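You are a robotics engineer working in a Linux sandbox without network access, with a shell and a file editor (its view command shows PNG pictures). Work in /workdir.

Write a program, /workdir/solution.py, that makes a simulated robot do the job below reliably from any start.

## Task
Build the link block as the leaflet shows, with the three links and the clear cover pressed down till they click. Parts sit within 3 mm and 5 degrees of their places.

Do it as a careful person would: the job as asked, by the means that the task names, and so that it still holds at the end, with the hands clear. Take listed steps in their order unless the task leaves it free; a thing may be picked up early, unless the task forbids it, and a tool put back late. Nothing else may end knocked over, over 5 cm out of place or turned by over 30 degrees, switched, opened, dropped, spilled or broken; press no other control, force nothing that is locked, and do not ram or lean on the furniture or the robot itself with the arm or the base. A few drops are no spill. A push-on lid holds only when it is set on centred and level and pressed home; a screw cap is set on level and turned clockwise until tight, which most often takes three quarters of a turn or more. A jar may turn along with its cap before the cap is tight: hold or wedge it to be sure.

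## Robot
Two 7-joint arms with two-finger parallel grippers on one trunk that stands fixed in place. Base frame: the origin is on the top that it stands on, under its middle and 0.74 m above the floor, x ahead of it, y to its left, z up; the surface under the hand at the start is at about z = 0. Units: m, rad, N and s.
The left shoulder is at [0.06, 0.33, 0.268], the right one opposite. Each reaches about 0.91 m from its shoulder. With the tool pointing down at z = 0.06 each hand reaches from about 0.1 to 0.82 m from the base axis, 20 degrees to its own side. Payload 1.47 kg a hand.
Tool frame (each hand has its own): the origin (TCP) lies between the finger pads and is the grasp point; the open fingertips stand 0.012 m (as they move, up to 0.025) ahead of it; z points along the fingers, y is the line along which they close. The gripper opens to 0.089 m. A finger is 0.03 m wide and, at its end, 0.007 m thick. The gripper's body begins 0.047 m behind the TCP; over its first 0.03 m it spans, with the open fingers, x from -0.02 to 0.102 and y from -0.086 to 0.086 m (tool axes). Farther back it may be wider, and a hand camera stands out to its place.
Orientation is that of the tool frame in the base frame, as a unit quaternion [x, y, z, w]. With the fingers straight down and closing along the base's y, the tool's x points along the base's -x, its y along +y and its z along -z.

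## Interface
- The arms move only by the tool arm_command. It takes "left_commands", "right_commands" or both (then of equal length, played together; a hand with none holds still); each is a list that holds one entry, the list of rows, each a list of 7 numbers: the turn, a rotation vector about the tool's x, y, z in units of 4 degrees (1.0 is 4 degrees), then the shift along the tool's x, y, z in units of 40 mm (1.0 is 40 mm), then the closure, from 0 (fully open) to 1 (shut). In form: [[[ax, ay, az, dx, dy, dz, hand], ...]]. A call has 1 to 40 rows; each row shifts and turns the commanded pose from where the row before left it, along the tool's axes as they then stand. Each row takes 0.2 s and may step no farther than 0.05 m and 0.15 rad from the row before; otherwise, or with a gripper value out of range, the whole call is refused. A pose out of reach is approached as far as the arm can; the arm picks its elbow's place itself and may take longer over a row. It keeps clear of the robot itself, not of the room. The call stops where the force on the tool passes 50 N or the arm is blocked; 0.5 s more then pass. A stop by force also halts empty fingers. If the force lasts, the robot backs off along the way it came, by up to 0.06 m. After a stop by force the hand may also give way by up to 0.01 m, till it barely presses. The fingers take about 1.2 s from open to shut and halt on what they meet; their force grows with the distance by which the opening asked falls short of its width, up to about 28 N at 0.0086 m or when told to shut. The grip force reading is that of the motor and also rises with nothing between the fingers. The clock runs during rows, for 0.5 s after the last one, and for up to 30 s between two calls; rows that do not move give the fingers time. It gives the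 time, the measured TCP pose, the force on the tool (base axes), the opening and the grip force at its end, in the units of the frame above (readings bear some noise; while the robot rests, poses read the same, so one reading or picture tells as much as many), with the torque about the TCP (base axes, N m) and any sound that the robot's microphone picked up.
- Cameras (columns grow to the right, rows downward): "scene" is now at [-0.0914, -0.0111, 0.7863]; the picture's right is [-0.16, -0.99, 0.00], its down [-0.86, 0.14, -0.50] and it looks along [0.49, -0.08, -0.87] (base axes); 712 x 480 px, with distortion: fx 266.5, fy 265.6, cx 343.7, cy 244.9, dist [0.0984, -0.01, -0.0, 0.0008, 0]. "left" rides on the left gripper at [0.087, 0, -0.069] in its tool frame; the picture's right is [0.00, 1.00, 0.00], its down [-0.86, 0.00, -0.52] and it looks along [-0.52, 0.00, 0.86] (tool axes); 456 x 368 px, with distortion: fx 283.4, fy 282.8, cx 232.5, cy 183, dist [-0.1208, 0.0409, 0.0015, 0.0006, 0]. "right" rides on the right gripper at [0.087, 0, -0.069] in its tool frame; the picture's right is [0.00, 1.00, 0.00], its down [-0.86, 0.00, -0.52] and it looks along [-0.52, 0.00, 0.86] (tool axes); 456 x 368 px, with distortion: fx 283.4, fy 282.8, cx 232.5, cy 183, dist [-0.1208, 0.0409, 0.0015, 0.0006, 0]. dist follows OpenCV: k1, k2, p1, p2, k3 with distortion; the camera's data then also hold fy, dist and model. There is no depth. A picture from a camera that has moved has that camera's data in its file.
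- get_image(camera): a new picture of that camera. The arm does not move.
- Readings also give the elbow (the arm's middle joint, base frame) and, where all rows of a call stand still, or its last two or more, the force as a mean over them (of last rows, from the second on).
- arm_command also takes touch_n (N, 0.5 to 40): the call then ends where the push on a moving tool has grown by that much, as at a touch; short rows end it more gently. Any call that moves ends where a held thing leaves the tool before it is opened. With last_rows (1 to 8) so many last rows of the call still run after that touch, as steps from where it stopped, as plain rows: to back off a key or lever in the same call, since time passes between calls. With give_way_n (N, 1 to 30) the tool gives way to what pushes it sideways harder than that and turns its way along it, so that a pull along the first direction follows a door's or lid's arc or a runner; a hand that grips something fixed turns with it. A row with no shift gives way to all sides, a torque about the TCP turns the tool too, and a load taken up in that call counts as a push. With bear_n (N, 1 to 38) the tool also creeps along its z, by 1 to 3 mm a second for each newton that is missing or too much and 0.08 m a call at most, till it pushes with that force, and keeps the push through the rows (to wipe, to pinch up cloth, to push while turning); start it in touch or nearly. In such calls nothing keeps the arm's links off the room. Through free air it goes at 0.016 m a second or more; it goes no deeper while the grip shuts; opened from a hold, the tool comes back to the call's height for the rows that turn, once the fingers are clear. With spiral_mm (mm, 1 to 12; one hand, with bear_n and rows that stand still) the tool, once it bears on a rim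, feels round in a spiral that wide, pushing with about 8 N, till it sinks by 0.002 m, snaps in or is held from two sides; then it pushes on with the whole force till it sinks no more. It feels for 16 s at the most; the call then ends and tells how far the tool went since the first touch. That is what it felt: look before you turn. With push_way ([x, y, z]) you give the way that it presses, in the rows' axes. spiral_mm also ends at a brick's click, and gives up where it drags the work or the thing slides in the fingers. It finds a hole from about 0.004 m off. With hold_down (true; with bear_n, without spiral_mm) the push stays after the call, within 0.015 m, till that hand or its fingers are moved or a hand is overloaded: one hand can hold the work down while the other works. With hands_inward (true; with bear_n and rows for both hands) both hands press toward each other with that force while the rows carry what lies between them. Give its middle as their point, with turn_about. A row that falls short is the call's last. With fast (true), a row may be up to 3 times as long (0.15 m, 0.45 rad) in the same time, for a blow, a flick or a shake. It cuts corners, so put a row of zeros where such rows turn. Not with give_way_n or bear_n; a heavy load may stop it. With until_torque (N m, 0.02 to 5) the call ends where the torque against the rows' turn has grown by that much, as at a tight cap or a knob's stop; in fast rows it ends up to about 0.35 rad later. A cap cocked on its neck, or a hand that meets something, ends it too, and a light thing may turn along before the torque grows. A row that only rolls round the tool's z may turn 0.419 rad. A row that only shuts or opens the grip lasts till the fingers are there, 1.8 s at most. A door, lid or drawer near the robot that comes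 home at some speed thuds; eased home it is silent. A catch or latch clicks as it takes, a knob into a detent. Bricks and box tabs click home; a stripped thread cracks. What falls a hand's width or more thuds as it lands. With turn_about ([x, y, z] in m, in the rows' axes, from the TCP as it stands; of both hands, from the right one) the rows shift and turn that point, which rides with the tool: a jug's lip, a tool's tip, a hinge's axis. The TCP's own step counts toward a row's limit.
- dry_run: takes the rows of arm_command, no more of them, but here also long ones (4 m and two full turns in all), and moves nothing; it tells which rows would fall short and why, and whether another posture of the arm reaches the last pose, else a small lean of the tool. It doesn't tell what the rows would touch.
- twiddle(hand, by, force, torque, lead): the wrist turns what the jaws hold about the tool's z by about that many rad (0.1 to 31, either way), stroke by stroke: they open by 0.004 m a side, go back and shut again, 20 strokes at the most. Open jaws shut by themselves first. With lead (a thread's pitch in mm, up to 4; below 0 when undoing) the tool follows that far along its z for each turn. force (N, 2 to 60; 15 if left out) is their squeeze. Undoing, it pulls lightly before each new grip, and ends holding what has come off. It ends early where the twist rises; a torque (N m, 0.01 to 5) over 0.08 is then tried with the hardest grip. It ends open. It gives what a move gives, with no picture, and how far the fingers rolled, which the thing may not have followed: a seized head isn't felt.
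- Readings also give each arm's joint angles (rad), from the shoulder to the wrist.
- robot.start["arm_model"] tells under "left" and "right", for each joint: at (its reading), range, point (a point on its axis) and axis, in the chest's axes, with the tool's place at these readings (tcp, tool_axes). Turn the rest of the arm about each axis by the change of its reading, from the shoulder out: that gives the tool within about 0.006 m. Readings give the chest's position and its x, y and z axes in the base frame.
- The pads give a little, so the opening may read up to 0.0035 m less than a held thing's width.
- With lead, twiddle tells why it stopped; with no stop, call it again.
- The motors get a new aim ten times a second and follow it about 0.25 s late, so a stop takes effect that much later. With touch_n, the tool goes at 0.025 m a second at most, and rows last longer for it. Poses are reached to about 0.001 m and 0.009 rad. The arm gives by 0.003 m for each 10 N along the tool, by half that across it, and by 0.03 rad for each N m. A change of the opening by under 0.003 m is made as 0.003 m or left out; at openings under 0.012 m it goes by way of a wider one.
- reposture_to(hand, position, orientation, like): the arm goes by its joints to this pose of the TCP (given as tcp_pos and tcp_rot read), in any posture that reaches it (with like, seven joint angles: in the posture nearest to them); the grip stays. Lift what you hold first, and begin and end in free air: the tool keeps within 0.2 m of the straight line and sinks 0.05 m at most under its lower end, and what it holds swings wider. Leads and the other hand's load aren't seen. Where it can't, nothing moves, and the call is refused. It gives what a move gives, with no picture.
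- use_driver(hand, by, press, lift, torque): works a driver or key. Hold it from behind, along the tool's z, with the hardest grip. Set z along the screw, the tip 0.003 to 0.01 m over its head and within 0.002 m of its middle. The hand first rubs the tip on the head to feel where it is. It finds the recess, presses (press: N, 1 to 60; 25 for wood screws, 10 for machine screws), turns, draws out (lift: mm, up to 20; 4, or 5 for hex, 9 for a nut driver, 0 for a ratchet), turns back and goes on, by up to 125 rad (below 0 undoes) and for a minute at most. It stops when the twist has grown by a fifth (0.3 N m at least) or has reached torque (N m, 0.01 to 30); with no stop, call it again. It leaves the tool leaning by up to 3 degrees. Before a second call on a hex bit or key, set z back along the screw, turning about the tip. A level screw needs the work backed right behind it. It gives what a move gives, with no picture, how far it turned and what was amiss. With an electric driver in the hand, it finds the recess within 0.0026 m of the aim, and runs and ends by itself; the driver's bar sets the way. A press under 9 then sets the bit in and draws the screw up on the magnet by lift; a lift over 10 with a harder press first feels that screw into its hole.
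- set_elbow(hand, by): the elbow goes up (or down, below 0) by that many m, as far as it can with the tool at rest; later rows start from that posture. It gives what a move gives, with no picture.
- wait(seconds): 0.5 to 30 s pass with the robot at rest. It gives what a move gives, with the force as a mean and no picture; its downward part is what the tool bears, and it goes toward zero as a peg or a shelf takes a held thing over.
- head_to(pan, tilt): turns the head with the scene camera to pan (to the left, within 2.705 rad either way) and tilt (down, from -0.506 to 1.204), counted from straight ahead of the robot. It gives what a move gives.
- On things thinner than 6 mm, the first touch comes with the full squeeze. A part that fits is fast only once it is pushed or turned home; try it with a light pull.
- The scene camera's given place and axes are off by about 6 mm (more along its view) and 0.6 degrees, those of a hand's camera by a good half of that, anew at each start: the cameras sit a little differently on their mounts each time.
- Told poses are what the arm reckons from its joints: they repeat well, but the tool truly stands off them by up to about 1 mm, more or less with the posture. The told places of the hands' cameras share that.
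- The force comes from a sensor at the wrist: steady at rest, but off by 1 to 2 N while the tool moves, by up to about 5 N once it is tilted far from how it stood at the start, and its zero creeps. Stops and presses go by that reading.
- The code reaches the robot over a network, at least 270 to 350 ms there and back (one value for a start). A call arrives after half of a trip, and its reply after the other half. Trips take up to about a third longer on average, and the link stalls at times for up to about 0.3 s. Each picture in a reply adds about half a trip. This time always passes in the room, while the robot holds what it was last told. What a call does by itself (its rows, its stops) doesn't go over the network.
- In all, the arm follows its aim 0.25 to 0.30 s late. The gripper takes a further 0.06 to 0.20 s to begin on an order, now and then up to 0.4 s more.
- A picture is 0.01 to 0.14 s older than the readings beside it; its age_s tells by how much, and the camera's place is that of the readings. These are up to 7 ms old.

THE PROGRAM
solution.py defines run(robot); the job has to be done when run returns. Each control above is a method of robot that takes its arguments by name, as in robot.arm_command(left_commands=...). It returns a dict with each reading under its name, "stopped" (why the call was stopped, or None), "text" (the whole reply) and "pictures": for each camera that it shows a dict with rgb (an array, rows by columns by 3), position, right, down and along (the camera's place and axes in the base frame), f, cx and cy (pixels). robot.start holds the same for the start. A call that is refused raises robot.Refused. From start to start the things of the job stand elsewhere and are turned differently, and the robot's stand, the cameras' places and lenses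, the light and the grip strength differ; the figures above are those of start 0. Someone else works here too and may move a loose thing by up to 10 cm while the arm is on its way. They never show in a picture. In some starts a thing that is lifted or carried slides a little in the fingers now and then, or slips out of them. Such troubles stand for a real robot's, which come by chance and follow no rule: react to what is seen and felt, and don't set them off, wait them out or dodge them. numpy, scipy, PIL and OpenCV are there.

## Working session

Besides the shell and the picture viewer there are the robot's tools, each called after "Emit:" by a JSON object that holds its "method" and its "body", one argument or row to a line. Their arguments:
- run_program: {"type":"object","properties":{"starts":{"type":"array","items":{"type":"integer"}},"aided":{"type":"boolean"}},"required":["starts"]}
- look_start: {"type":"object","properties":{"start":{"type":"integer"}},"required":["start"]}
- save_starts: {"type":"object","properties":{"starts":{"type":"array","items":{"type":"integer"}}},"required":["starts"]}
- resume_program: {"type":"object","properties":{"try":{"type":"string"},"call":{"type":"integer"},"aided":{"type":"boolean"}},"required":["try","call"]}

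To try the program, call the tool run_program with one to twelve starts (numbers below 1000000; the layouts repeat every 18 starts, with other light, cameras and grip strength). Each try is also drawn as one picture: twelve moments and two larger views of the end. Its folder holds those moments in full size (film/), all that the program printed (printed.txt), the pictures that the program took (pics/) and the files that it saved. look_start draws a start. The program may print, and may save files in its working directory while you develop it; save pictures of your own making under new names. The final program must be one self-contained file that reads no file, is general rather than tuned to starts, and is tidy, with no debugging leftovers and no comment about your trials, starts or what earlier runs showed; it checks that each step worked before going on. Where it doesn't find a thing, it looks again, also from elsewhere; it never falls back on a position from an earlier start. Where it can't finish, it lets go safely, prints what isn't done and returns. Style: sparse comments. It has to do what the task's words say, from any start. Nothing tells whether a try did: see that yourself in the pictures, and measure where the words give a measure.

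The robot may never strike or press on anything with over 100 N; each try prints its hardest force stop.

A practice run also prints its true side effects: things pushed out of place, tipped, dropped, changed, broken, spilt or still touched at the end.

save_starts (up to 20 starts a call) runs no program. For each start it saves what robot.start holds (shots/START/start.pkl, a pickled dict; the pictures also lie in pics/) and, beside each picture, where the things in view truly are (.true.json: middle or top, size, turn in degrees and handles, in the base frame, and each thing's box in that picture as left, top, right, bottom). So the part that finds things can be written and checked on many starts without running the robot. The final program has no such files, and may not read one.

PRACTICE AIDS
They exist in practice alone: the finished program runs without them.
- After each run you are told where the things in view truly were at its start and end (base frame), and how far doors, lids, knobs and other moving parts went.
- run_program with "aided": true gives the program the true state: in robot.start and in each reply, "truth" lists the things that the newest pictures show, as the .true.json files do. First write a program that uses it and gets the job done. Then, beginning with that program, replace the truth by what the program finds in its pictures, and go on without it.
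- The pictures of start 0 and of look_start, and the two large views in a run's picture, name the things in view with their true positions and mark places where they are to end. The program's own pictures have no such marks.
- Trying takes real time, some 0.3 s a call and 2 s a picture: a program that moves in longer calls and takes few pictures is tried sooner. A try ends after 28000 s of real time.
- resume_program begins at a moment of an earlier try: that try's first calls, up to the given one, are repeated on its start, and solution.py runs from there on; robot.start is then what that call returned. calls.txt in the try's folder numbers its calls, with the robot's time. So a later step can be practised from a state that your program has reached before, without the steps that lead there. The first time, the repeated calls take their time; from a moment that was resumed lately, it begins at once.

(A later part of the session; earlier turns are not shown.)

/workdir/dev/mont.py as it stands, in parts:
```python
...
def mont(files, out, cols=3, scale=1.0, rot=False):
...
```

Emit:
{"method": "run_program", "body": {
  "starts": [18,21],
  "aided": true
}}

```text
start 18: the program ran to its end; ended at 119 s after 54 calls; force stops 0; side effects: none; picture: runs/007_start18/film.png
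truly, at the start (base frame, m): link block base middle [0.303, -0.146, 0.014], turned -122.0 degrees; large fork terminal middle [0.326, 0.293, 0.025], turned 135.0 degrees; large fork terminal middle [0.355, 0.011, 0.025], turned -170.0 degrees; large fork terminal middle [0.215, 0.164, 0.025], turned -179.0 degrees; large fork terminal middle [0.444, 0.214, 0.025], turned -167.0 degrees; large fork terminal middle [0.316, 0.15, 0.029], turned 109.0 degrees; large fork terminal middle [0.439, 0.322, 0.008], turned -25.0 degrees; blue barrier middle [0.314, -0.384, 0.041], turned -91.0 degrees; blue barrier middle [0.312, -0.474, 0.041], turned -91.0 degrees; copper link middle [0.187, 0.313, 0.007], turned -77.0 degrees; copper link middle [0.386, 0.151, 0.022], turned -90.0 degrees; copper link middle [0.455, 0.031, 0.007], turned -16.0 degrees; clear cover middle [0.428, -0.476, 0.062], turned 91.0 degrees; link block leaflet middle [0.603, -0.146, 0.133], turned -90.0 degrees; black parts board middle [0.33, 0.15, 0.009], turned -90.0 degrees; black parts board middle [0.365, -0.431, 0.009], turned -91.0 degrees
truly, at the end (base frame, m): link block base middle [0.303, -0.146, 0.014], turned -122.0 degrees; large fork terminal middle [0.326, 0.293, 0.025], turned 135.0 degrees; large fork terminal middle [0.355, 0.011, 0.025], turned -170.0 degrees; large fork terminal middle [0.215, 0.164, 0.025], turned -179.0 degrees; large fork terminal middle [0.444, 0.214, 0.025], turned -167.0 degrees; large fork terminal middle [0.316, 0.15, 0.029], turned 109.0 degrees; large fork terminal middle [0.439, 0.322, 0.008], turned -25.0 degrees; blue barrier middle [0.314, -0.384, 0.041], turned -91.0 degrees; blue barrier middle [0.312, -0.474, 0.041], turned -91.0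 degrees; copper link middle [0.187, 0.313, 0.007], turned -77.0 degrees; copper link middle [0.386, 0.151, 0.022], turned -90.0 degrees; copper link middle [0.455, 0.031, 0.007], turned -16.0 degrees; clear cover middle [0.428, -0.476, 0.062], turned 91.0 degrees; black parts board middle [0.365, -0.431, 0.009], turned -91.0 degrees; duster middle [0.321, -0.684, 0.017], its own corners [[0.385, -0.753, 0.001], [0.421, -0.677, 0.009], [0.231, -0.639, 0.001], [0.26, -0.776, 0.001]], 27% lying open
survey left [ 0.59 -0.75 -0.31  2.31 -0.14  1.75 -2.77] 1.6
survey left [ 0.79 -0.35  0.04  2.08  0.17  1.55 -2.33] 3.0
survey left [ 0.18 -0.52  0.56  2.19  0.16  1.27  0.67] 6.9
survey left [ 0.12 -0.91  0.01  2.5  -0.02  1.38  0.13] 2.3
survey left [-0.48 -0.85  0.19  2.53 -0.02  1.4   1.22] 3.2
survey right [ 1.03 -1.08 -0.69  2.25 -0.5   1.99 -2.61] 1.4
survey right [ 1.37 -0.39 -0.43  2.08  0.02  1.53 -2.16] 2.9
survey right [ 0.81 -0.42  0.07  2.19 -0.1   1.26  0.91] 7.1
survey right [ 0.56 -1.06 -0.49  2.46 -0.46  1.51  0.26] 3.4
survey right [ 0.04 -0.78 -0.43  2.43 -0.47  1.4   1.36] 3.6
base left [ 0.81  0.28  0.33  2.   -0.11  0.88 -2.5 ] 11.7
base left [ 1.    0.31  0.09  1.94 -0.04  0.9  -1.02] 3.6
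base left [ 1.16  0.38 -0.09  1.84  0.04  0.93  0.49] 3.6
large fork terminal left [ 0.55 -0.03 -0.53  2.56 -0.02  0.61 -1.31] 3.3
large fork terminal left [ 0.93  0.06 -0.11  2.34  0.    0.74 -1.97] 3.5
large fork terminal left [ 0.63 -0.04 -0.34  2.46 -0.03  0.72 -1.61] 3.3
copper link left [ 0.83  0.32 -0.19  2.12  0.09  0.71 -1.9 ] 2.2
copper link the left hand finds no clear way
park left [-0.8  -0.79  0.04  2.48  0.03  1.45  2.38] 8.7
base right [ 1.64 -0.72 -0.94  2.73 -0.68  1.02 -1.33] 7.4
base right [ 1.89 -0.98 -1.17  2.64 -0.94  1.23 -2.75] 3.0
base right [ 1.02 -0.43 -0.45  2.72 -0.25  0.83  1.34] 6.8
cover right [-0.34 -0.37 -0.08  2.43 -0.03  1.07  2.75] 4.2
cover right [ 0.47 -0.37 -0.69  2.35 -0.26  1.1  -1.63] 9.4
cover right [ 0.32 -0.13 -0.61  2.24 -0.09  1.01 -0.59] 3.7
barrier right [ 0.37 -0.78 -0.88  2.75 -0.67  1.06 -2.6 ] 4.4
park right [-0.8  -0.79  0.04  2.48  0.03  1.45  2.38] 5.8

start 21: the program ran to its end; ended at 118 s after 51 calls; force stops 0; side effects: none; picture: runs/007_start21/film.png
truly, at the start (base frame, m): link block base middle [0.253, -0.088, 0.014], turned -113.0 degrees; large fork terminal middle [0.212, 0.275, 0.029], turned 20.0 degrees; large fork terminal middle [0.161, 0.06, 0.025], turned 54.0 degrees; large fork terminal middle [0.344, 0.344, 0.025], turned -157.0 degrees; large fork terminal middle [0.167, 0.292, 0.025], turned -89.0 degrees; large fork terminal middle [0.395, 0.338, 0.025], turned 45.0 degrees; large fork terminal middle [0.266, 0.125, 0.029], turned -132.0 degrees; blue barrier middle [0.228, -0.324, 0.041], turned -90.0 degrees; blue barrier middle [0.228, -0.414, 0.041], turned -90.0 degrees; copper link middle [0.147, 0.236, 0.007], turned -178.0 degrees; copper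 link middle [0.336, 0.201, 0.022], turned -90.0 degrees; copper link middle [0.336, 0.126, 0.022], turned -90.0 degrees; clear cover middle [0.448, -0.299, 0.054], turned 115.0 degrees; link block leaflet middle [0.559, -0.031, 0.133], turned -91.0 degrees; black parts board middle [0.28, 0.2, 0.009], turned -90.0 degrees; black parts board middle [0.28, -0.37, 0.009], turned -90.0 degrees
truly, at the end (base frame, m): link block base middle [0.253, -0.088, 0.014], turned -113.0 degrees; large fork terminal middle [0.212, 0.275, 0.029], turned 20.0 degrees; large fork terminal middle [0.161, 0.06, 0.025], turned 54.0 degrees; large fork terminal middle [0.344, 0.344, 0.025], turned -157.0 degrees; large fork terminal middle [0.167, 0.292, 0.025], turned -89.0 degrees; large fork terminal middle [0.395, 0.338, 0.025], turned 45.0 degrees; large fork terminal middle [0.266, 0.125, 0.029], turned -132.0 degrees; blue barrier middle [0.228, -0.324, 0.041], turned -90.0 degrees; blue barrier middle [0.228, -0.414, 0.041], turned -90.0 degrees; copper link middle [0.147, 0.236, 0.007], turned -178.0 degrees; copper link middle [0.336, 0.201, 0.022], turned -90.0 degrees; copper link middle [0.336, 0.126, 0.022], turned -90.0 degrees; clear cover middle [0.448, -0.299, 0.054], turned 115.0 degrees; duster middle [0.271, -0.634, 0.017], its own corners [[0.335, -0.704, 0.001], [0.371, -0.627, 0.009], [0.18, -0.589, 0.001], [0.209, -0.726, 0.001]], 27% lying open; black parts board middle [0.28, -0.37, 0.009], turned -90.0 degrees; black parts board middle [0.28, 0.2, 0.009], turned -90.0 degrees
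survey left [ 1.25 -1.02 -0.64  2.29 -0.39  1.89 -2.33] 1.7
survey left [ 1.58 -0.43 -0.59  2.08 -0.06  1.54 -2.09] 2.9
survey left [ 0.92 -0.42 -0.01  2.19 -0.15  1.27  0.95] 5.7
survey left [ 0.76 -1.01 -0.35  2.48 -0.39  1.48  0.55] 2.8
survey left [ 0.17 -0.86 -0.25  2.5  -0.36  1.5   1.62] 3.5
survey right [ 0.82 -0.94 -0.63  2.26 -0.42  1.9  -2.78] 2.3
survey right [ 1.1  -0.35 -0.21  2.08  0.09  1.54 -2.25] 3.8
survey right [ 0.53 -0.45  0.3   2.19  0.    1.26  0.81] 7.2
survey right [ 0.33 -0.97 -0.37  2.47 -0.33  1.44  0.1 ] 3.9
survey right [-0.21 -0.72 -0.26  2.44 -0.34  1.33  1.23] 4.7
base left [ 1.89  0.08 -0.72  2.28  0.07  0.81 -2.43] 8.0
base left [ 2.05  0.14 -0.95  2.25  0.16  0.82 -0.97] 3.8
base left [ 2.18  0.32 -1.12  2.15  0.38  0.88  0.43] 3.2
large fork terminal left [ 1.32 -1.01 -1.3   2.6  -1.05  1.22 -1.11] 3.6
large fork terminal left [ 1.85 -0.87 -1.09  2.75 -0.87  1.09 -0.9 ] 2.7
large fork terminal left [ 2.18 -0.76 -1.02  2.78 -0.77  0.99 -1.01] 2.3
copper link the left hand finds no clear way
copper link left [ 1.67 -1.   -1.25  2.7  -1.04  1.18 -1.53] 3.6
park left [-0.78 -0.79  0.03  2.48  0.02  1.45  2.38] 7.5
base right [ 1.51 -0.49 -0.57  2.74 -0.34  0.85 -1.52] 7.8
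base right [ 0.69 -0.37  0.22  2.71  0.11  0.8   2.79] 6.7
base right [ 0.91 -0.38 -0.08  2.72 -0.04  0.8   1.27] 4.2
cover right [ 1.35 -0.86 -1.01  2.4  -0.71  1.37 -2.42] 9.5
cover right [ 1.23 -0.43 -0.94  2.29 -0.38  1.14 -1.07] 6.2
cover the right hand finds no clear way
barrier right [-0.26 -1.1  -0.23  3.06 -0.23  1.18 -2.9 ] 4.3
park right [-0.79 -0.79  0.04  2.48  0.03  1.45  2.37] 6.5
```

```bash
cd /workdir; ls runs; cat runs/007*/printed.txt | cut -c1-200
```

```text
002_start1
003_start0
004_start0
005_start0
006_start5
007_start18
007_start21
survey left [ 0.59 -0.75 -0.31  2.31 -0.14  1.75 -2.77] 1.6
survey left [ 0.79 -0.35  0.04  2.08  0.17  1.55 -2.33] 3.0
survey left [ 0.18 -0.52  0.56  2.19  0.16  1.27  0.67] 6.9
survey left [ 0.12 -0.91  0.01  2.5  -0.02  1.38  0.13] 2.3
survey left [-0.48 -0.85  0.19  2.53 -0.02  1.4   1.22] 3.2
survey right [ 1.03 -1.08 -0.69  2.25 -0.5   1.99 -2.61] 1.4
survey right [ 1.37 -0.39 -0.43  2.08  0.02  1.53 -2.16] 2.9
survey right [ 0.81 -0.42  0.07  2.19 -0.1   1.26  0.91] 7.1
survey right [ 0.56 -1.06 -0.49  2.46 -0.46  1.51  0.26] 3.4
survey right [ 0.04 -0.78 -0.43  2.43 -0.47  1.4   1.36] 3.6
base left [ 0.81  0.28  0.33  2.   -0.11  0.88 -2.5 ] 11.7
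base left [ 1.    0.31  0.09  1.94 -0.04  0.9  -1.02] 3.6
base left [ 1.16  0.38 -0.09  1.84  0.04  0.93  0.49] 3.6
large fork terminal left [ 0.55 -0.03 -0.53  2.56 -0.02  0.61 -1.31] 3.3
large fork terminal left [ 0.93  0.06 -0.11  2.34  0.    0.74 -1.97] 3.5
large fork terminal left [ 0.63 -0.04 -0.34  2.46 -0.03  0.72 -1.61] 3.3
copper link left [ 0.83  0.32 -0.19  2.12  0.09  0.71 -1.9 ] 2.2
copper link the left hand finds no clear way
park left [-0.8  -0.79  0.04  2.48  0.03  1.45  2.38] 8.7
base right [ 1.64 -0.72 -0.94  2.73 -0.68  1.02 -1.33] 7.4
base right [ 1.89 -0.98 -1.17  2.64 -0.94  1.23 -2.75] 3.0
base right [ 1.02 -0.43 -0.45  2.72 -0.25  0.83  1.34] 6.8
cover right [-0.34 -0.37 -0.08  2.43 -0.03  1.07  2.75] 4.2
cover right [ 0.47 -0.37 -0.69  2.35 -0.26  1.1  -1.63] 9.4
cover right [ 0.32 -0.13 -0.61  2.24 -0.09  1.01 -0.59] 3.7
barrier right [ 0.37 -0.78 -0.88  2.75 -0.67  1.06 -2.6 ] 4.4
park right [-0.8  -0.79  0.04  2.48  0.03  1.45  2.38] 5.8
survey left [ 1.25 -1.02 -0.64  2.29 -0.39  1.89 -2.33] 1.7
survey left [ 1.58 -0.43 -0.59  2.08 -0.06  1.54 -2.09] 2.9
survey left [ 0.92 -0.42 -0.01  2.19 -0.15  1.27  0.95] 5.7
survey left [ 0.76 -1.01 -0.35  2.48 -0.39  1.48  0.55] 2.8
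survey left [ 0.17 -0.86 -0.25  2.5  -0.36  1.5   1.62] 3.5
survey right [ 0.82 -0.94 -0.63  2.26 -0.42  1.9  -2.78] 2.3
survey right [ 1.1  -0.35 -0.21  2.08  0.09  1.54 -2.25] 3.8
survey right [ 0.53 -0.45  0.3   2.19  0.    1.26  0.81] 7.2
survey right [ 0.33 -0.97 -0.37  2.47 -0.33  1.44  0.1 ] 3.9
survey right [-0.21 -0.72 -0.26  2.44 -0.34  1.33  1.23] 4.7
base left [ 1.89  0.08 -0.72  2.28  0.07  0.81 -2.43] 8.0
base left [ 2.05  0.14 -0.95  2.25  0.16  0.82 -0.97] 3.8
base left [ 2.18  0.32 -1.12  2.15  0.38  0.88  0.43] 3.2
large fork terminal left [ 1.32 -1.01 -1.3   2.6  -1.05  1.22 -1.11] 3.6
large fork terminal left [ 1.85 -0.87 -1.09  2.75 -0.87  1.09 -0.9 ] 2.7
large fork terminal left [ 2.18 -0.76 -1.02  2.78 -0.77  0.99 -1.01] 2.3
copper link the left hand finds no clear way
copper link left [ 1.67 -1.   -1.25  2.7  -1.04  1.18 -1.53] 3.6
park left [-0.78 -0.79  0.03  2.48  0.02  1.45  2.38] 7.5
base right [ 1.51 -0.49 -0.57  2.74 -0.34  0.85 -1.52] 7.8
base right [ 0.69 -0.37  0.22  2.71  0.11  0.8   2.79] 6.7
base right [ 0.91 -0.38 -0.08  2.72 -0.04  0.8   1.27] 4.2
cover right [ 1.35 -0.86 -1.01  2.4  -0.71  1.37 -2.42] 9.5
cover right [ 1.23 -0.43 -0.94  2.29 -0.38  1.14 -1.07] 6.2
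cover the right hand finds no clear way
barrier right [-0.26 -1.1  -0.23  3.06 -0.23  1.18 -2.9 ] 4.3
park right [-0.79 -0.79  0.04  2.48  0.03  1.45  2.37] 6.5
```

```bash
cd /workdir; ls; ls dev runs; cat dev/p1_geom.py
```

```text
dev
pics
runs
shots
solution.py
start0
dev:
__pycache__
collect.py
fixL0.npy
fixR0.npy
kin0.py
lib0.py
m1.py
m2.py
meas.py
mont.py
p1_geom.py
p4_arm.py

runs:
002_start1
003_start0
004_start0
005_start0
006_start5
007_start18
007_start21
"""Builds the link block: six fork terminals, three links, two barriers and the clear cover."""
import itertools
import math

import cv2
import numpy as np
from scipy import ndimage
from scipy.spatial import ConvexHull
from scipy.spatial.transform import Rotation

MM = 0.001
UP = np.array([0.0, 0.0, 1.0])


class Trouble(Exception):
    """A step did not work."""


# ---------------------------------------------------------------- poses

def shift(x=0.0, y=0.0, z=0.0):
    pose = np.eye(4)
    pose[:3, 3] = x, y, z
    return pose


def spin(vector):
    pose = np.eye(4)
    pose[:3, :3] = cv2.Rodrigues(np.asarray(vector, float))[0]
    return pose


def turn(axis, degrees):
    return spin(np.eye(3)["xyz".index(axis)] * math.radians(degrees))


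def flat(x, y, z, degrees):
    return shift(x, y, z) @ turn("z", degrees)


def pointing_down(position, yaw=0.0, lean=0.0):
    """Tool pose; the camera faces along yaw, and lean swings the fingers that way too."""
    return flat(*position, yaw) @ turn("y", 180 - lean)


def raised(pose, height):
    return shift(z=height) @ pose


def inverse(pose):
    out = np.eye(4)
    out[:3, :3] = pose[:3, :3].T
    out[:3, 3] = -pose[:3, :3].T @ pose[:3, 3]
    return out


def apply(pose, points):
    return np.asarray(points) @ pose[:3, :3].T + pose[:3, 3]


def rotvec(pose):
    return Rotation.from_matrix(pose[..., :3, :3]).as_rotvec()


def heading(vector):
    return math.degrees(math.atan2(vector[1], vector[0]))


def wrap(angle, period=360.0):
    return (angle + period / 2) % period - period / 2


def angle_between(a, b):
    return math.degrees(math.acos(np.clip(np.dot(a, b), -1, 1)))


def gap(a, b):
    """Distance (m) and angle (degrees) between two poses."""
    return np.linalg.norm(a[:3, 3] - b[:3, 3]), math.degrees(np.linalg.norm(rotvec(inverse(a) @ b)))


def unit(vectors):
    return vectors / np.maximum(np.linalg.norm(vectors, axis=-1, keepdims=True), 1e-12)


def moved_planes(pose, planes):
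    return planes @ inverse(pose)


# ---------------------------------------------------------------- shapes

class Solid:
    """A convex body, given by its corners in mm."""

    def __init__(self, corners, colour=None):
        self.corners = np.array(corners, float) * MM
        self.colour = colour
        hull = ConvexHull(self.corners)
        self.planes = hull.equations[np.unique(hull.equations.round(6) + 0.0, axis=0, return_index=True)[1]]
        self.edges = []
        for i, others in enumerate(hull.neighbors):
            for j in others[others > i]:
                normals = hull.equations[[i, j], :3]
                if normals[0] @ normals[1] < 0.9999:
                    ends = sorted(set(hull.simplices[i]) & set(hull.simplices[j]))
                    self.edges.append((*self.corners[ends], *normals))


def box(x, y, z, colour=None):
    spans = [span if isinstance(span, tuple) else (-span, span) for span in (x, y, z)]
    return Solid(list(itertools.product(*spans)), colour)


def ring(x, y, z, radius, count=24):
    angles = np.arange(count) * 2 * math.pi / count
    return [(x + radius * math.cos(a), y + radius * math.sin(a), z) for a in angles]


def rectangle(x, y, z, half_x, half_y):
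    return [(x + i * half_x, y + j * half_y, z) for i, j in ((-1, -1), (1, -1), (1, 1), (-1, 1))]
```

```bash
cd /workdir; cat dev/p4_arm.py; cat dev/collect.py; cat dev/mont.py
```

```text
# ---------------------------------------------------------------- arms

FULL_WIDTH = 0.0888
FOOT_RADIUS = 0.078
CAMERA_MOUNT = shift(0.087, 0, -0.069) @ turn("y", -31.2) @ turn("z", 90)


def fingertip(width):
    return math.sqrt(0.055 ** 2 - (width / 2 - 0.0092) ** 2) - 0.0295


def hand_spheres(width):
    """Spheres (x, y, z, radius) that fill the gripper; the fingers come first."""
    half, tip = width / 2 / MM, fingertip(width) / MM
    one_side = [(x, half + 3.5, tip - z, 3.7) for x in (-11.7, -4, 4, 11.7) for z in (3.3, 11, 19, 28, 37)]
    one_side += [(x, half + 9, tip - z, 4) for x in (-4.5, 4.5) for z in (11, 20, 30)]
    one_side += [(x, half + 11, tip - 46, 9) for x in (-6, 6)]
    one_side += [(0, half + 24, tip - 58, 10), (0, 46 + 0.6 * half, tip - 70 - 0.15 * half, 13)]
    one_side += [(0, 35, -67, 23), (0, 26, -100, 31)]
    middle = [(0, 0, -68, 23), (0, 0, -100, 33), (0, 0, -140, 44), (-42, 0, -96, 20), (-42, 0, -116, 20),
              (87, 0, -76, 22), (58, 0, -100, 13)]
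    return np.array([(x, side * y, z, r) for x, y, z, r in one_side for side in (-1, 1)] + middle) * MM


def clearance(spheres, blocks):
    """Least room between spheres (..., n, 4) and convex blocks (k, 6, 4) or the table."""
    room = spheres[..., 2]
    if len(blocks):
        outside = spheres[..., :3] @ blocks[..., :3].reshape(-1, 3).T + blocks[..., 3].ravel()
        room = np.minimum(room, outside.reshape(*room.shape, -1, 6).max(-1).min(-1))
    return (room - spheres[..., 3]).min(-1)


def carried(poses, spheres):
    poses = np.asarray(poses)
    centres = spheres[:, :3] @ poses[:, :3, :3].transpose(0, 2, 1) + poses[:, None, :3, 3]
    return np.concatenate([centres, np.broadcast_to(spheres[:, 3:], (*centres.shape[:2], 1))], -1)


def sphere_gap(first, second):
    distance = np.linalg.norm(first[..., None, :3] - second[:, :3], axis=-1)
    return (distance - first[..., None, 3] - second[:, 3]).min((-1, -2))


def line(start, end, step=0.045, degrees=8.0, long_way=False):
    """Poses from start to end; the tool rolls about its own axis while that axis swings."""
    relative = inverse(start) @ end
    axis = np.cross(UP, relative[:3, 2])
    swing = unit(axis) * math.atan2(np.linalg.norm(axis), relative[2, 2])
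    roll = heading((spin(-swing) @ relative)[:3, 0])
    if long_way:
        roll -= math.copysign(360, roll)
    way = end[:3, 3] - start[:3, 3]
    sweep = math.hypot(roll, math.degrees(np.linalg.norm(swing)))
    count = max(1, math.ceil(np.linalg.norm(way) / step), math.ceil(sweep / degrees))
    return [shift(*way * t) @ start @ spin(swing * t) @ turn("z", roll * t) for t in np.arange(1, count + 1) / count]


def polyline(poses, **options):
    return [pose for a, b in zip(poses, poses[1:]) for pose in line(a, b, **options)]


class Arm:
    """One arm: its kinematics, its readings and its plain moves."""

    def __init__(self, robot, name):
        self.robot, self.name = robot, name
        start = robot.start
        model = start["arm_model"][name]
        chest = shift(*start["chest position"])
        chest[:3, :3] = np.array(start["chest axes"]).T
        self.zero, self.limits = np.array(model["at"]), np.array(model["range"])
        self.points = apply(chest, model["point"])
        self.axes = unit(np.array(model["axis"]) @ chest[:3, :3].T)
        self.twists = np.zeros((7, 4, 4))
        self.twists[:, :3, :3] = np.cross(np.eye(3), self.axes[:, None])
        self.twists[:, :3, 3] = np.cross(self.points, self.axes)
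        self.rest = shift(*model["tcp"])
        self.rest[:3, :3] = Rotation.from_matrix(np.array(model["tool_axes"]).T).as_matrix()
        self.rest = chest @ self.rest
        self.foot = self.points[0, :2]
        self.side = math.copysign(1, self.foot[1])
        self.camera_fix = np.eye(4)
        self.other = None
        self.load = None
        self.closure = 0.0
        self.read(start)
        self.aim = self.pose

    def read(self, reply):
        name = self.name
        self.pose = shift(*reply[name + "_tcp_pos"])
        self.pose[:3, :3] = Rotation.from_quat(reply[name + "_tcp_rot"]).as_matrix()
        self.joints = np.array(reply[name + "_joint angles"])
        self.width = reply[name + "_gripper_width"]
        self.force = np.array(reply[name + "_ft_force"])
        self.torque = np.array(reply[name + "_ft_torque"])

    def chain(self, joints):
        """Tool poses, joint points and joint axes for many postures."""
        angles = (np.atleast_2d(joints) - self.zero)[..., None, None]
        links = np.eye(4) + np.sin(angles) * self.twists + (1 - np.cos(angles)) * (self.twists @ self.twists)
        for i in range(1, 7):
            links[:, i] = links[:, i - 1] @ links[:, i]
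        points = (links[..., :3, :3] @ self.points[..., None])[..., 0] + links[..., :3, 3]
        axes = (links[..., :3, :3] @ self.axes[..., None])[..., 0]
        return links[:, 6] @ self.rest, points, axes

    def solve(self, goal, joints, rounds):
        """Moves postures to the goal by least joint motion, as the arm itself does."""
        joints = np.array(joints, float, ndmin=2)
        for left in range(rounds, -1, -1):
            tools, points, axes = self.chain(joints)
            error = np.hstack([goal[:3, 3] - tools[:, :3, 3], rotvec(goal @ tools.transpose(0, 2, 1))])
            reached = abs(error).max(1) < 5e-4
            if reached.all() or not left:
                return joints, reached
            jacobian = np.concatenate([np.cross(axes, tools[:, None, :3, 3] - points), axes], 2)
            square = jacobian.transpose(0, 2, 1) @ jacobian + 2e-5 * np.eye(6)
            step = (jacobian @ np.linalg.solve(square, error[..., None]))[..., 0]
            joints += step * np.minimum(1, 0.5 / np.maximum(abs(step).max(1, keepdims=True), 1e-9))

    def trace(self, joints, poses):
        """Postures along a path of rows, or None if the arm cannot follow it freely."""
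        out = [joints]
        for pose in poses:
            joints, reached = self.solve(pose, joints, 4)
            if not reached[0] or self.slack(joints[0]) < 0.04 or abs(joints[0] - out[-1]).max() > 0.5:
                return None
            out.append(joints[0])
        return np.array(out)

    def slack(self, joints):
        return np.minimum(joints - self.limits[:, 0], self.limits[:, 1] - joints).min(-1)

    def strain(self, joints):
        """How poor postures are: a low elbow, a joint near its end, a straight elbow or wrist."""
        joints = np.atleast_2d(joints)
        elbow = self.chain(joints)[1][:, 3, 2]
        return (8 * np.maximum(0, 0.48 - elbow) + 5 * np.maximum(0, 0.25 - self.slack(joints))
                + 3 * np.maximum(0, 0.9 - joints[:, 3]) + 2 * np.maximum(0, 0.3 - abs(joints[:, 5]))
                + 0.5 * (abs(joints[:, 4]) > 2))

    def postures(self, goal):
        """Postures that reach the goal, the best first."""
        bearing = math.radians(heading(goal[:2, 3] - self.foot)) * self.axes[0, 2]
        seeds = [(bearing - 0.8 * twist, -0.4, twist, 2.3, roll, bend, 0)
                 for twist in (-0.9, -0.4, 0, 0.4, 0.9) for roll, bend in ((0, 1), (1.4, 1), (-1.4, 1), (2.7, -0.8),
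                                                                          (-2.7, -0.8))]
        joints, reached = self.solve(goal, seeds, 18)
        joints[:, 0::2] = wrap(joints[:, 0::2], 2 * math.pi)
        joints = joints[reached & (self.slack(joints) > 0.06)]
        if not len(joints):
            return joints
        cost = self.strain(joints) + 0.3 * abs(joints[:, 2]) + 0.1 * abs(joints[:, 0])
        return joints[np.argsort(cost)]

    def body(self, joints, width):
        """Spheres of the arm's links and of its hand."""
        tools, points, _ = self.chain(joints)
        shoulder, elbow, wrist, flange = (points[:, i] for i in (1, 3, 4, 6))
        centres = [0.5 * (shoulder + elbow), elbow, 0.7 * elbow + 0.3 * wrist, 0.35 * elbow + 0.65 * wrist, wrist,
                   flange - 0.09 * tools[:, :3, 2], flange - 0.035 * tools[:, :3, 2]]
        radii = np.tile([[0.1], [0.105], [0.085], [0.075], [0.07], [0.055], [0.05]], (len(tools), 1, 1))
        return np.concatenate([np.stack(centres, 1), radii], -1), carried(tools, hand_spheres(width))

    def trunk_room(self, spheres):
        """Room between spheres and both arms' feet and the camera mast."""
        rooms = []
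        for centre, radius, top in ((self.foot, FOOT_RADIUS, 0.3), (self.other.foot, FOOT_RADIUS, 0.3),
                                    ((-0.03, 0.0), 0.075, 0.8)):
            beside = np.linalg.norm(spheres[..., :2] - centre, axis=-1)
            rooms.append(np.hypot(beside, np.maximum(0, spheres[..., 2] - top)) - radius - spheres[..., 3])
        return np.min(rooms, 0).min(-1)

    def fits(self, joints, blocks, margin, width=None, other=None):
        """Whether all postures keep the arm and its load clear; other is the second arm's posture."""
        links, hand = self.body(joints, self.width if width is None else width)
        if self.trunk_room(hand).min() < 0 or self.trunk_room(links[:, 4:]).min() < -0.02:
            return False
        if clearance(links, blocks).min() < 0.01 or clearance(hand, blocks).min() < margin:
            return False
        if other is not None:
            their_links, their_hand = (part[0] for part in self.other.body(other, self.other.width))
            if min(sphere_gap(links, np.vstack([their_links, their_hand])).min(),
                   sphere_gap(hand, their_links).min(), sphere_gap(hand, their_hand).min()) < 0.008:
                return False
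        return True

    def send(self, poses, **options):
        """Plays rows through the poses and returns the last reply."""
        for first in range(0, len(poses), 40):
            rows = []
            for pose in poses[first:first + 40]:
                step = inverse(self.aim) @ pose
                rows.append([*map(float, np.degrees(rotvec(step)) / 4), *map(float, step[:3, 3] / 0.04),
                             self.closure])
                self.aim = pose
            reply = self.robot.arm_command(**{self.name + "_commands": [rows]}, **options)
            self.take_in(reply, bool(options))
            if reply["stopped"]:
                break
        return reply

    def take_in(self, reply, pressed=False):
        self.read(reply)
        self.other.read(reply)
        distance, angle = gap(self.aim, self.pose)
        if pressed or reply["stopped"] or distance > 2 * MM or angle > 1.2:
            self.aim = self.pose

    def follow(self, poses):
        reply = self.send(poses)
        if reply["stopped"] or gap(poses[-1], self.pose)[0] > 0.012:
            raise Trouble(f"the {self.name} hand did not get where it should: {reply['stopped']}")

    def move(self, *poses, step=0.045):
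        self.follow(polyline([self.aim, *poses], step=step))

    def repose(self, joints, goal=None):
        goal = self.chain(joints)[0][0] if goal is None else goal
        try:
            reply = self.robot.reposture_to(
                hand=self.name, position=goal[:3, 3].tolist(), like=joints.tolist(),
                orientation=Rotation.from_matrix(goal[:3, :3]).as_quat().tolist())
        except self.robot.Refused as refusal:
            raise Trouble(f"the {self.name} arm cannot take that posture: {refusal}") from None
        self.aim = goal
        self.take_in(reply)
        if reply["stopped"]:
            raise Trouble(f"the {self.name} arm was stopped: {reply['stopped']}")

    def set_width(self, width):
        self.closure = float(np.clip(1 - width / FULL_WIDTH, 0, 1))
        return self.send([self.aim])

    def in_reach(self, poses):
        rows = []
        for before, pose in zip([self.aim, *poses], poses):
            step = inverse(before) @ pose
            rows.append([*map(float, np.degrees(rotvec(step)) / 4), *map(float, step[:3, 3] / 0.04), self.closure])
        return "fall short" not in self.robot.dry_run(**{self.name + "_commands": [rows[:40]]})["text"]

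    # Travel

    def passable(self, joints, blocks):
        if not self.fits(joints, blocks, 0.008, other=self.other.joints):
            return False
        return self.load is None or clearance(carried(self.chain(joints)[0], self.load), blocks).min() > 0.006

    def goes_on(self, joints, goal, onward, strain=9.0):
        trace = self.trace(joints, polyline([goal, *onward]))
        return (trace is not None and self.strain(trace).max() < strain
                and self.fits(trace, np.zeros((0, 6, 4)), -1.0))

    def row_way(self, goal, onward, blocks):
        """A path of rows to the goal that is clear and ends in a good posture."""
        low = max(self.aim[2, 3], goal[2, 3])
        for height in (None, low, low + 0.04, low + 0.1):
            ends = [pose if height is None else raised(pose, height - pose[2, 3]) for pose in (self.aim, goal)]
            for long_way in (False, True):
                poses = line(*ends, long_way=long_way)
                if ends[0][2, 3] > self.aim[2, 3] + MM:
                    poses = line(self.aim, ends[0]) + poses
                if ends[1][2, 3] > goal[2, 3] + MM:
                    poses += line(ends[1], goal)
                trace = self.trace(self.joints, poses) if len(poses) < 40 else None
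                if trace is None:
                    continue
                limit = max(0.5, self.strain(self.joints)[0] + 0.1) if len(poses) < 8 else 0.5
                if (self.strain(trace[-1])[0] < limit and abs(trace[-1][[0, 2]]).max() < 2.2
                        and self.passable(trace[1:], blocks) and self.goes_on(trace[-1], goal, onward, limit + 0.5)):
                    return poses
        return None

    def swing_ok(self, first, second, blocks):
        """Whether the straight way in joint space is clear and stays near the tool's straight line."""
        steps = np.linspace(0, 1, max(6, int(abs(second - first).max() / 0.06)))[:, None]
        joints = first + steps * (second - first)
        places = self.chain(joints)[0][:, :3, 3]
        straight = places[0] + steps * (places[-1] - places[0])
        return (np.linalg.norm(places - straight, axis=1).max() < 0.17
                and places[:, 2].min() > min(places[0, 2], places[-1, 2]) - 0.04
                and self.passable(joints[1:], blocks))

    def lifted(self, joints):
        """Postures higher up and nearer to the middle of the arm's range, to pass through."""
        pose = self.chain(joints)[0][0]
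        outward = pose[:2, 3] - self.foot
        pull = unit(outward) * (np.clip(np.linalg.norm(outward), 0.27, 0.36) - np.linalg.norm(outward))
        options = [joints]
        for step in ((0, 0, 0.06), (*pull, 0.08), (*pull, max(0.1, 0.36 - pose[2, 3]))):
            found, reached = self.solve(shift(*step) @ pose, joints, 8)
            if reached[0] and self.slack(found[0]) > 0.05:
                options.append(found[0])
        return options

    def joint_way(self, target, blocks):
        starts, ends = self.lifted(self.joints), self.lifted(target)
        for i, j in sorted(itertools.product(range(len(starts)), range(len(ends))), key=sum):
            for middle in ([], [(starts[i] + ends[j]) / 2]):
                way = [starts[i]] * (i > 0) + middle + [ends[j]] * (j > 0) + [target]
                if all(self.swing_ok(a, b, blocks) for a, b in zip([self.joints, *way], way)):
                    return way
        return None

    def travel(self, goal, blocks, onward=(), posture=None):
        """Goes through free air to the goal, in a posture from which the onward poses can be followed."""
        if posture is None:
            poses = self.row_way(goal, onward, blocks)
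            if poses:
                return self.follow(poses)
            postures = self.postures(goal)
            cost = 0.4 * np.arange(len(postures)) ** 0.5 + 0.3 * abs(postures - self.joints).max(1, initial=0)
            postures = postures[np.argsort(cost)][:12]
        else:
            postures = [posture]
        for target in postures:
            if self.goes_on(target, goal, onward) and self.passable(target, blocks):
                way = self.joint_way(target, blocks)
                if way:
                    for joints in way[:-1]:
                        self.repose(joints)
                    return self.repose(target, goal)
        raise Trouble(f"the {self.name} hand finds no clear way")
import pickle, time
exec(open('/workdir/dev/p1_geom.py').read()); exec(open('/workdir/dev/p4_arm.py').read())
np.set_printoptions(precision=2, suppress=True, linewidth=150)
def run(robot):
    L, R = Arm(robot, 'left'), Arm(robot, 'right'); L.other, R.other = R, L
    shots = []; truth = {}
    def note(r):
        for t in r.get('truth', []): truth[(t['name'], tuple(np.round(t['centre'], 2)))] = t
    note(robot.start)
    def pic(a, tag):
        r = robot.get_image(camera=a.name); note(r)
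        shots.append(dict(tag=tag, hand=a.name, pic=r['pictures'][a.name], width=a.width, truth=r.get('truth'), joints=a.joints))
    def blk(x, y, z, pose=np.eye(4)): return moved_planes(pose, box(x, y, z).planes)
    def go(a, pose, tag, blocks):
        t = time.time()
        try: a.travel(pose, blocks)
        except Trouble as e:
            print(tag, e); return
        print(tag, a.name, a.joints, round(time.time() - t, 1))
        if tag != 'park': pic(a, tag)
    for a in (L, R):
        up = raised(a.aim, max(0.01, 0.33 - a.aim[2, 3]))
        a.move(up, pointing_down((0.3, a.side * 0.3, 0.33)))
    blocks = np.array([blk((450, 800), (-450, 300), (0, 270)), blk((0, 800), 800, (0, 130))])
    for a in (L, R):
        s = a.side; d = -0.05 * (s < 0)
        for x, y, z, yaw, lean in ((0.28, 0.3, 0.33, 0, -12), (0.26, 0.05, 0.33, 0, -12), (0.32, 0.05, 0.33, 180, -10), (0.32, 0.3, 0.33, 180, -10), (0.3, 0.42, 0.3, -90, -10)):
            go(a, pointing_down((x, s * y + d * (y > 0.1) * 2, z), s * yaw if yaw != 180 else 180, lean), 'survey', blocks)
    things = list(truth.values())
    def named(n): return [t for t in things if t['name'] == n]
    lf = named('link block leaflet')[0]
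    tent = Solid([(x, y, 0) for x in (-210, 210) for y in (-97, 97)] + [(x, y, 265) for x in (-210, 210) for y in (-2, 2)])
    blocks = [moved_planes(flat(*lf['centre'][:2], 0, lf['yaw']), tent.planes)]
    for t in things:
        if t is not lf and 'duster' not in t['name'] and 'size' in t:
            r = 500 * max(t['size'][:2]) if t['tilt'] < 10 else 500 * max(t['size'])
            blocks.append(blk(r, r, (0, t['foot_top_z'][1] * 1000), flat(*t['centre'][:2], 0, 0)))
    blocks = np.array(blocks)
    b = named('link block base')[0]
    for a in (L, R):
        for k in (0, 1, 2):
            yaw = b['yaw'] + 90 + (90 * k if np.cos(np.radians(b['yaw'] + 180)) > 0 else -90 * k)
            go(a, pointing_down((*b['centre'][:2], 0.13), yaw) @ shift(0.02 if k != 1 else -0.01, 0, 0), 'base', blocks)
        if a is L:
            ts = named('large fork terminal'); ts.sort(key=lambda t: -t['tilt'] - np.hypot(t['centre'][0] - 0.06, t['centre'][1] - 0.33))
            for t in ts[:3] + sorted(named('copper link'), key=lambda t: -t['tilt'] - t['centre'][0])[:2]:
                go(a, pointing_down((*t['centre'][:2], t['foot_top_z'][1] + 0.06), np.random.uniform(0, 120)), t['name'], blocks)
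        else:
            t = named('clear cover')[0]
            for yaw, z in ((0, 0.22), (-90, 0.22), (-160, 0.2)):
                go(a, pointing_down((*t['centre'][:2], z), yaw) @ shift(0.04, 0, 0), 'cover', blocks)
            t = max(named('blue barrier'), key=lambda t: -t['centre'][1])
            go(a, pointing_down((*t['centre'][:2], 0.14), -30), 'barrier', blocks)
        go(a, pointing_down((0.25, a.side * 0.5, 0.3), 0 if a is L else 0), 'park', blocks)
    r = robot.get_image(camera='scene'); note(r)
    pickle.dump(dict(shots=shots, truth=list(truth.values()), scene=r['pictures']['scene']), open('data.pkl', 'wb'))
import sys, cv2, numpy as np
def mont(files, out, cols=3, scale=1.0, rot=False):
    ims=[]
    for f in files:
        im=cv2.imread(f) if isinstance(f,str) else f
        if rot: im=im[::-1,::-1].copy()
        im=cv2.resize(im,None,fx=scale,fy=scale,interpolation=cv2.INTER_CUBIC)
        if isinstance(f,str): cv2.putText(im,f.split('/')[-1],(3,12),0,0.45,(0,255,255),1)
        ims.append(im)
    h=max(i.shape[0] for i in ims); w=max(i.shape[1] for i in ims)
    rows=(len(ims)+cols-1)//cols
    o=np.zeros((rows*h,cols*w,3),np.uint8)
    for k,i in enumerate(ims): o[k//cols*h:k//cols*h+i.shape[0],k%cols*w:k%cols*w+i.shape[1]]=i
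    cv2.imwrite(out,o)
if __name__=='__main__':
    mont(sys.argv[5:],sys.argv[1],int(sys.argv[2]),float(sys.argv[3]),sys.argv[4]=='r')
```

```bash
cd /workdir; mkdir -p tmp; cat > dev/vw.py <<'E'
import sys,pickle,cv2,numpy as np
sys.path.insert(0,'/workdir/dev')
from mont import mont
d=pickle.load(open(sys.argv[1],'rb'))
idx=eval(sys.argv[2]); ims=[]
for i in idx:
    s=d['shots'][i]; im=s['pic']['rgb'][...,::-1].copy()
    im=im[::-1,::-1].copy()
    cv2.putText(im,f"{i} {s['tag']} {s['hand']}",(3,12),0,0.45,(0,255,255),1); ims.append(im)
mont(ims,'/workdir/tmp/v.png',int(sys.argv[3]),float(sys.argv[4]))
print(len(d['shots']),[s['tag'][:5] for s in d['shots']])
E
python dev/vw.py runs/007_start18/data.pkl "range(0,9)" 3 1
```

```text
24 ['surve', 'surve', 'surve', 'surve', 'surve', 'surve', 'surve', 'surve', 'surve', 'surve', 'base', 'base', 'base', 'large', 'large', 'large', 'coppe', 'base', 'base', 'base', 'cover', 'cover', 'cover', 'barri']
```

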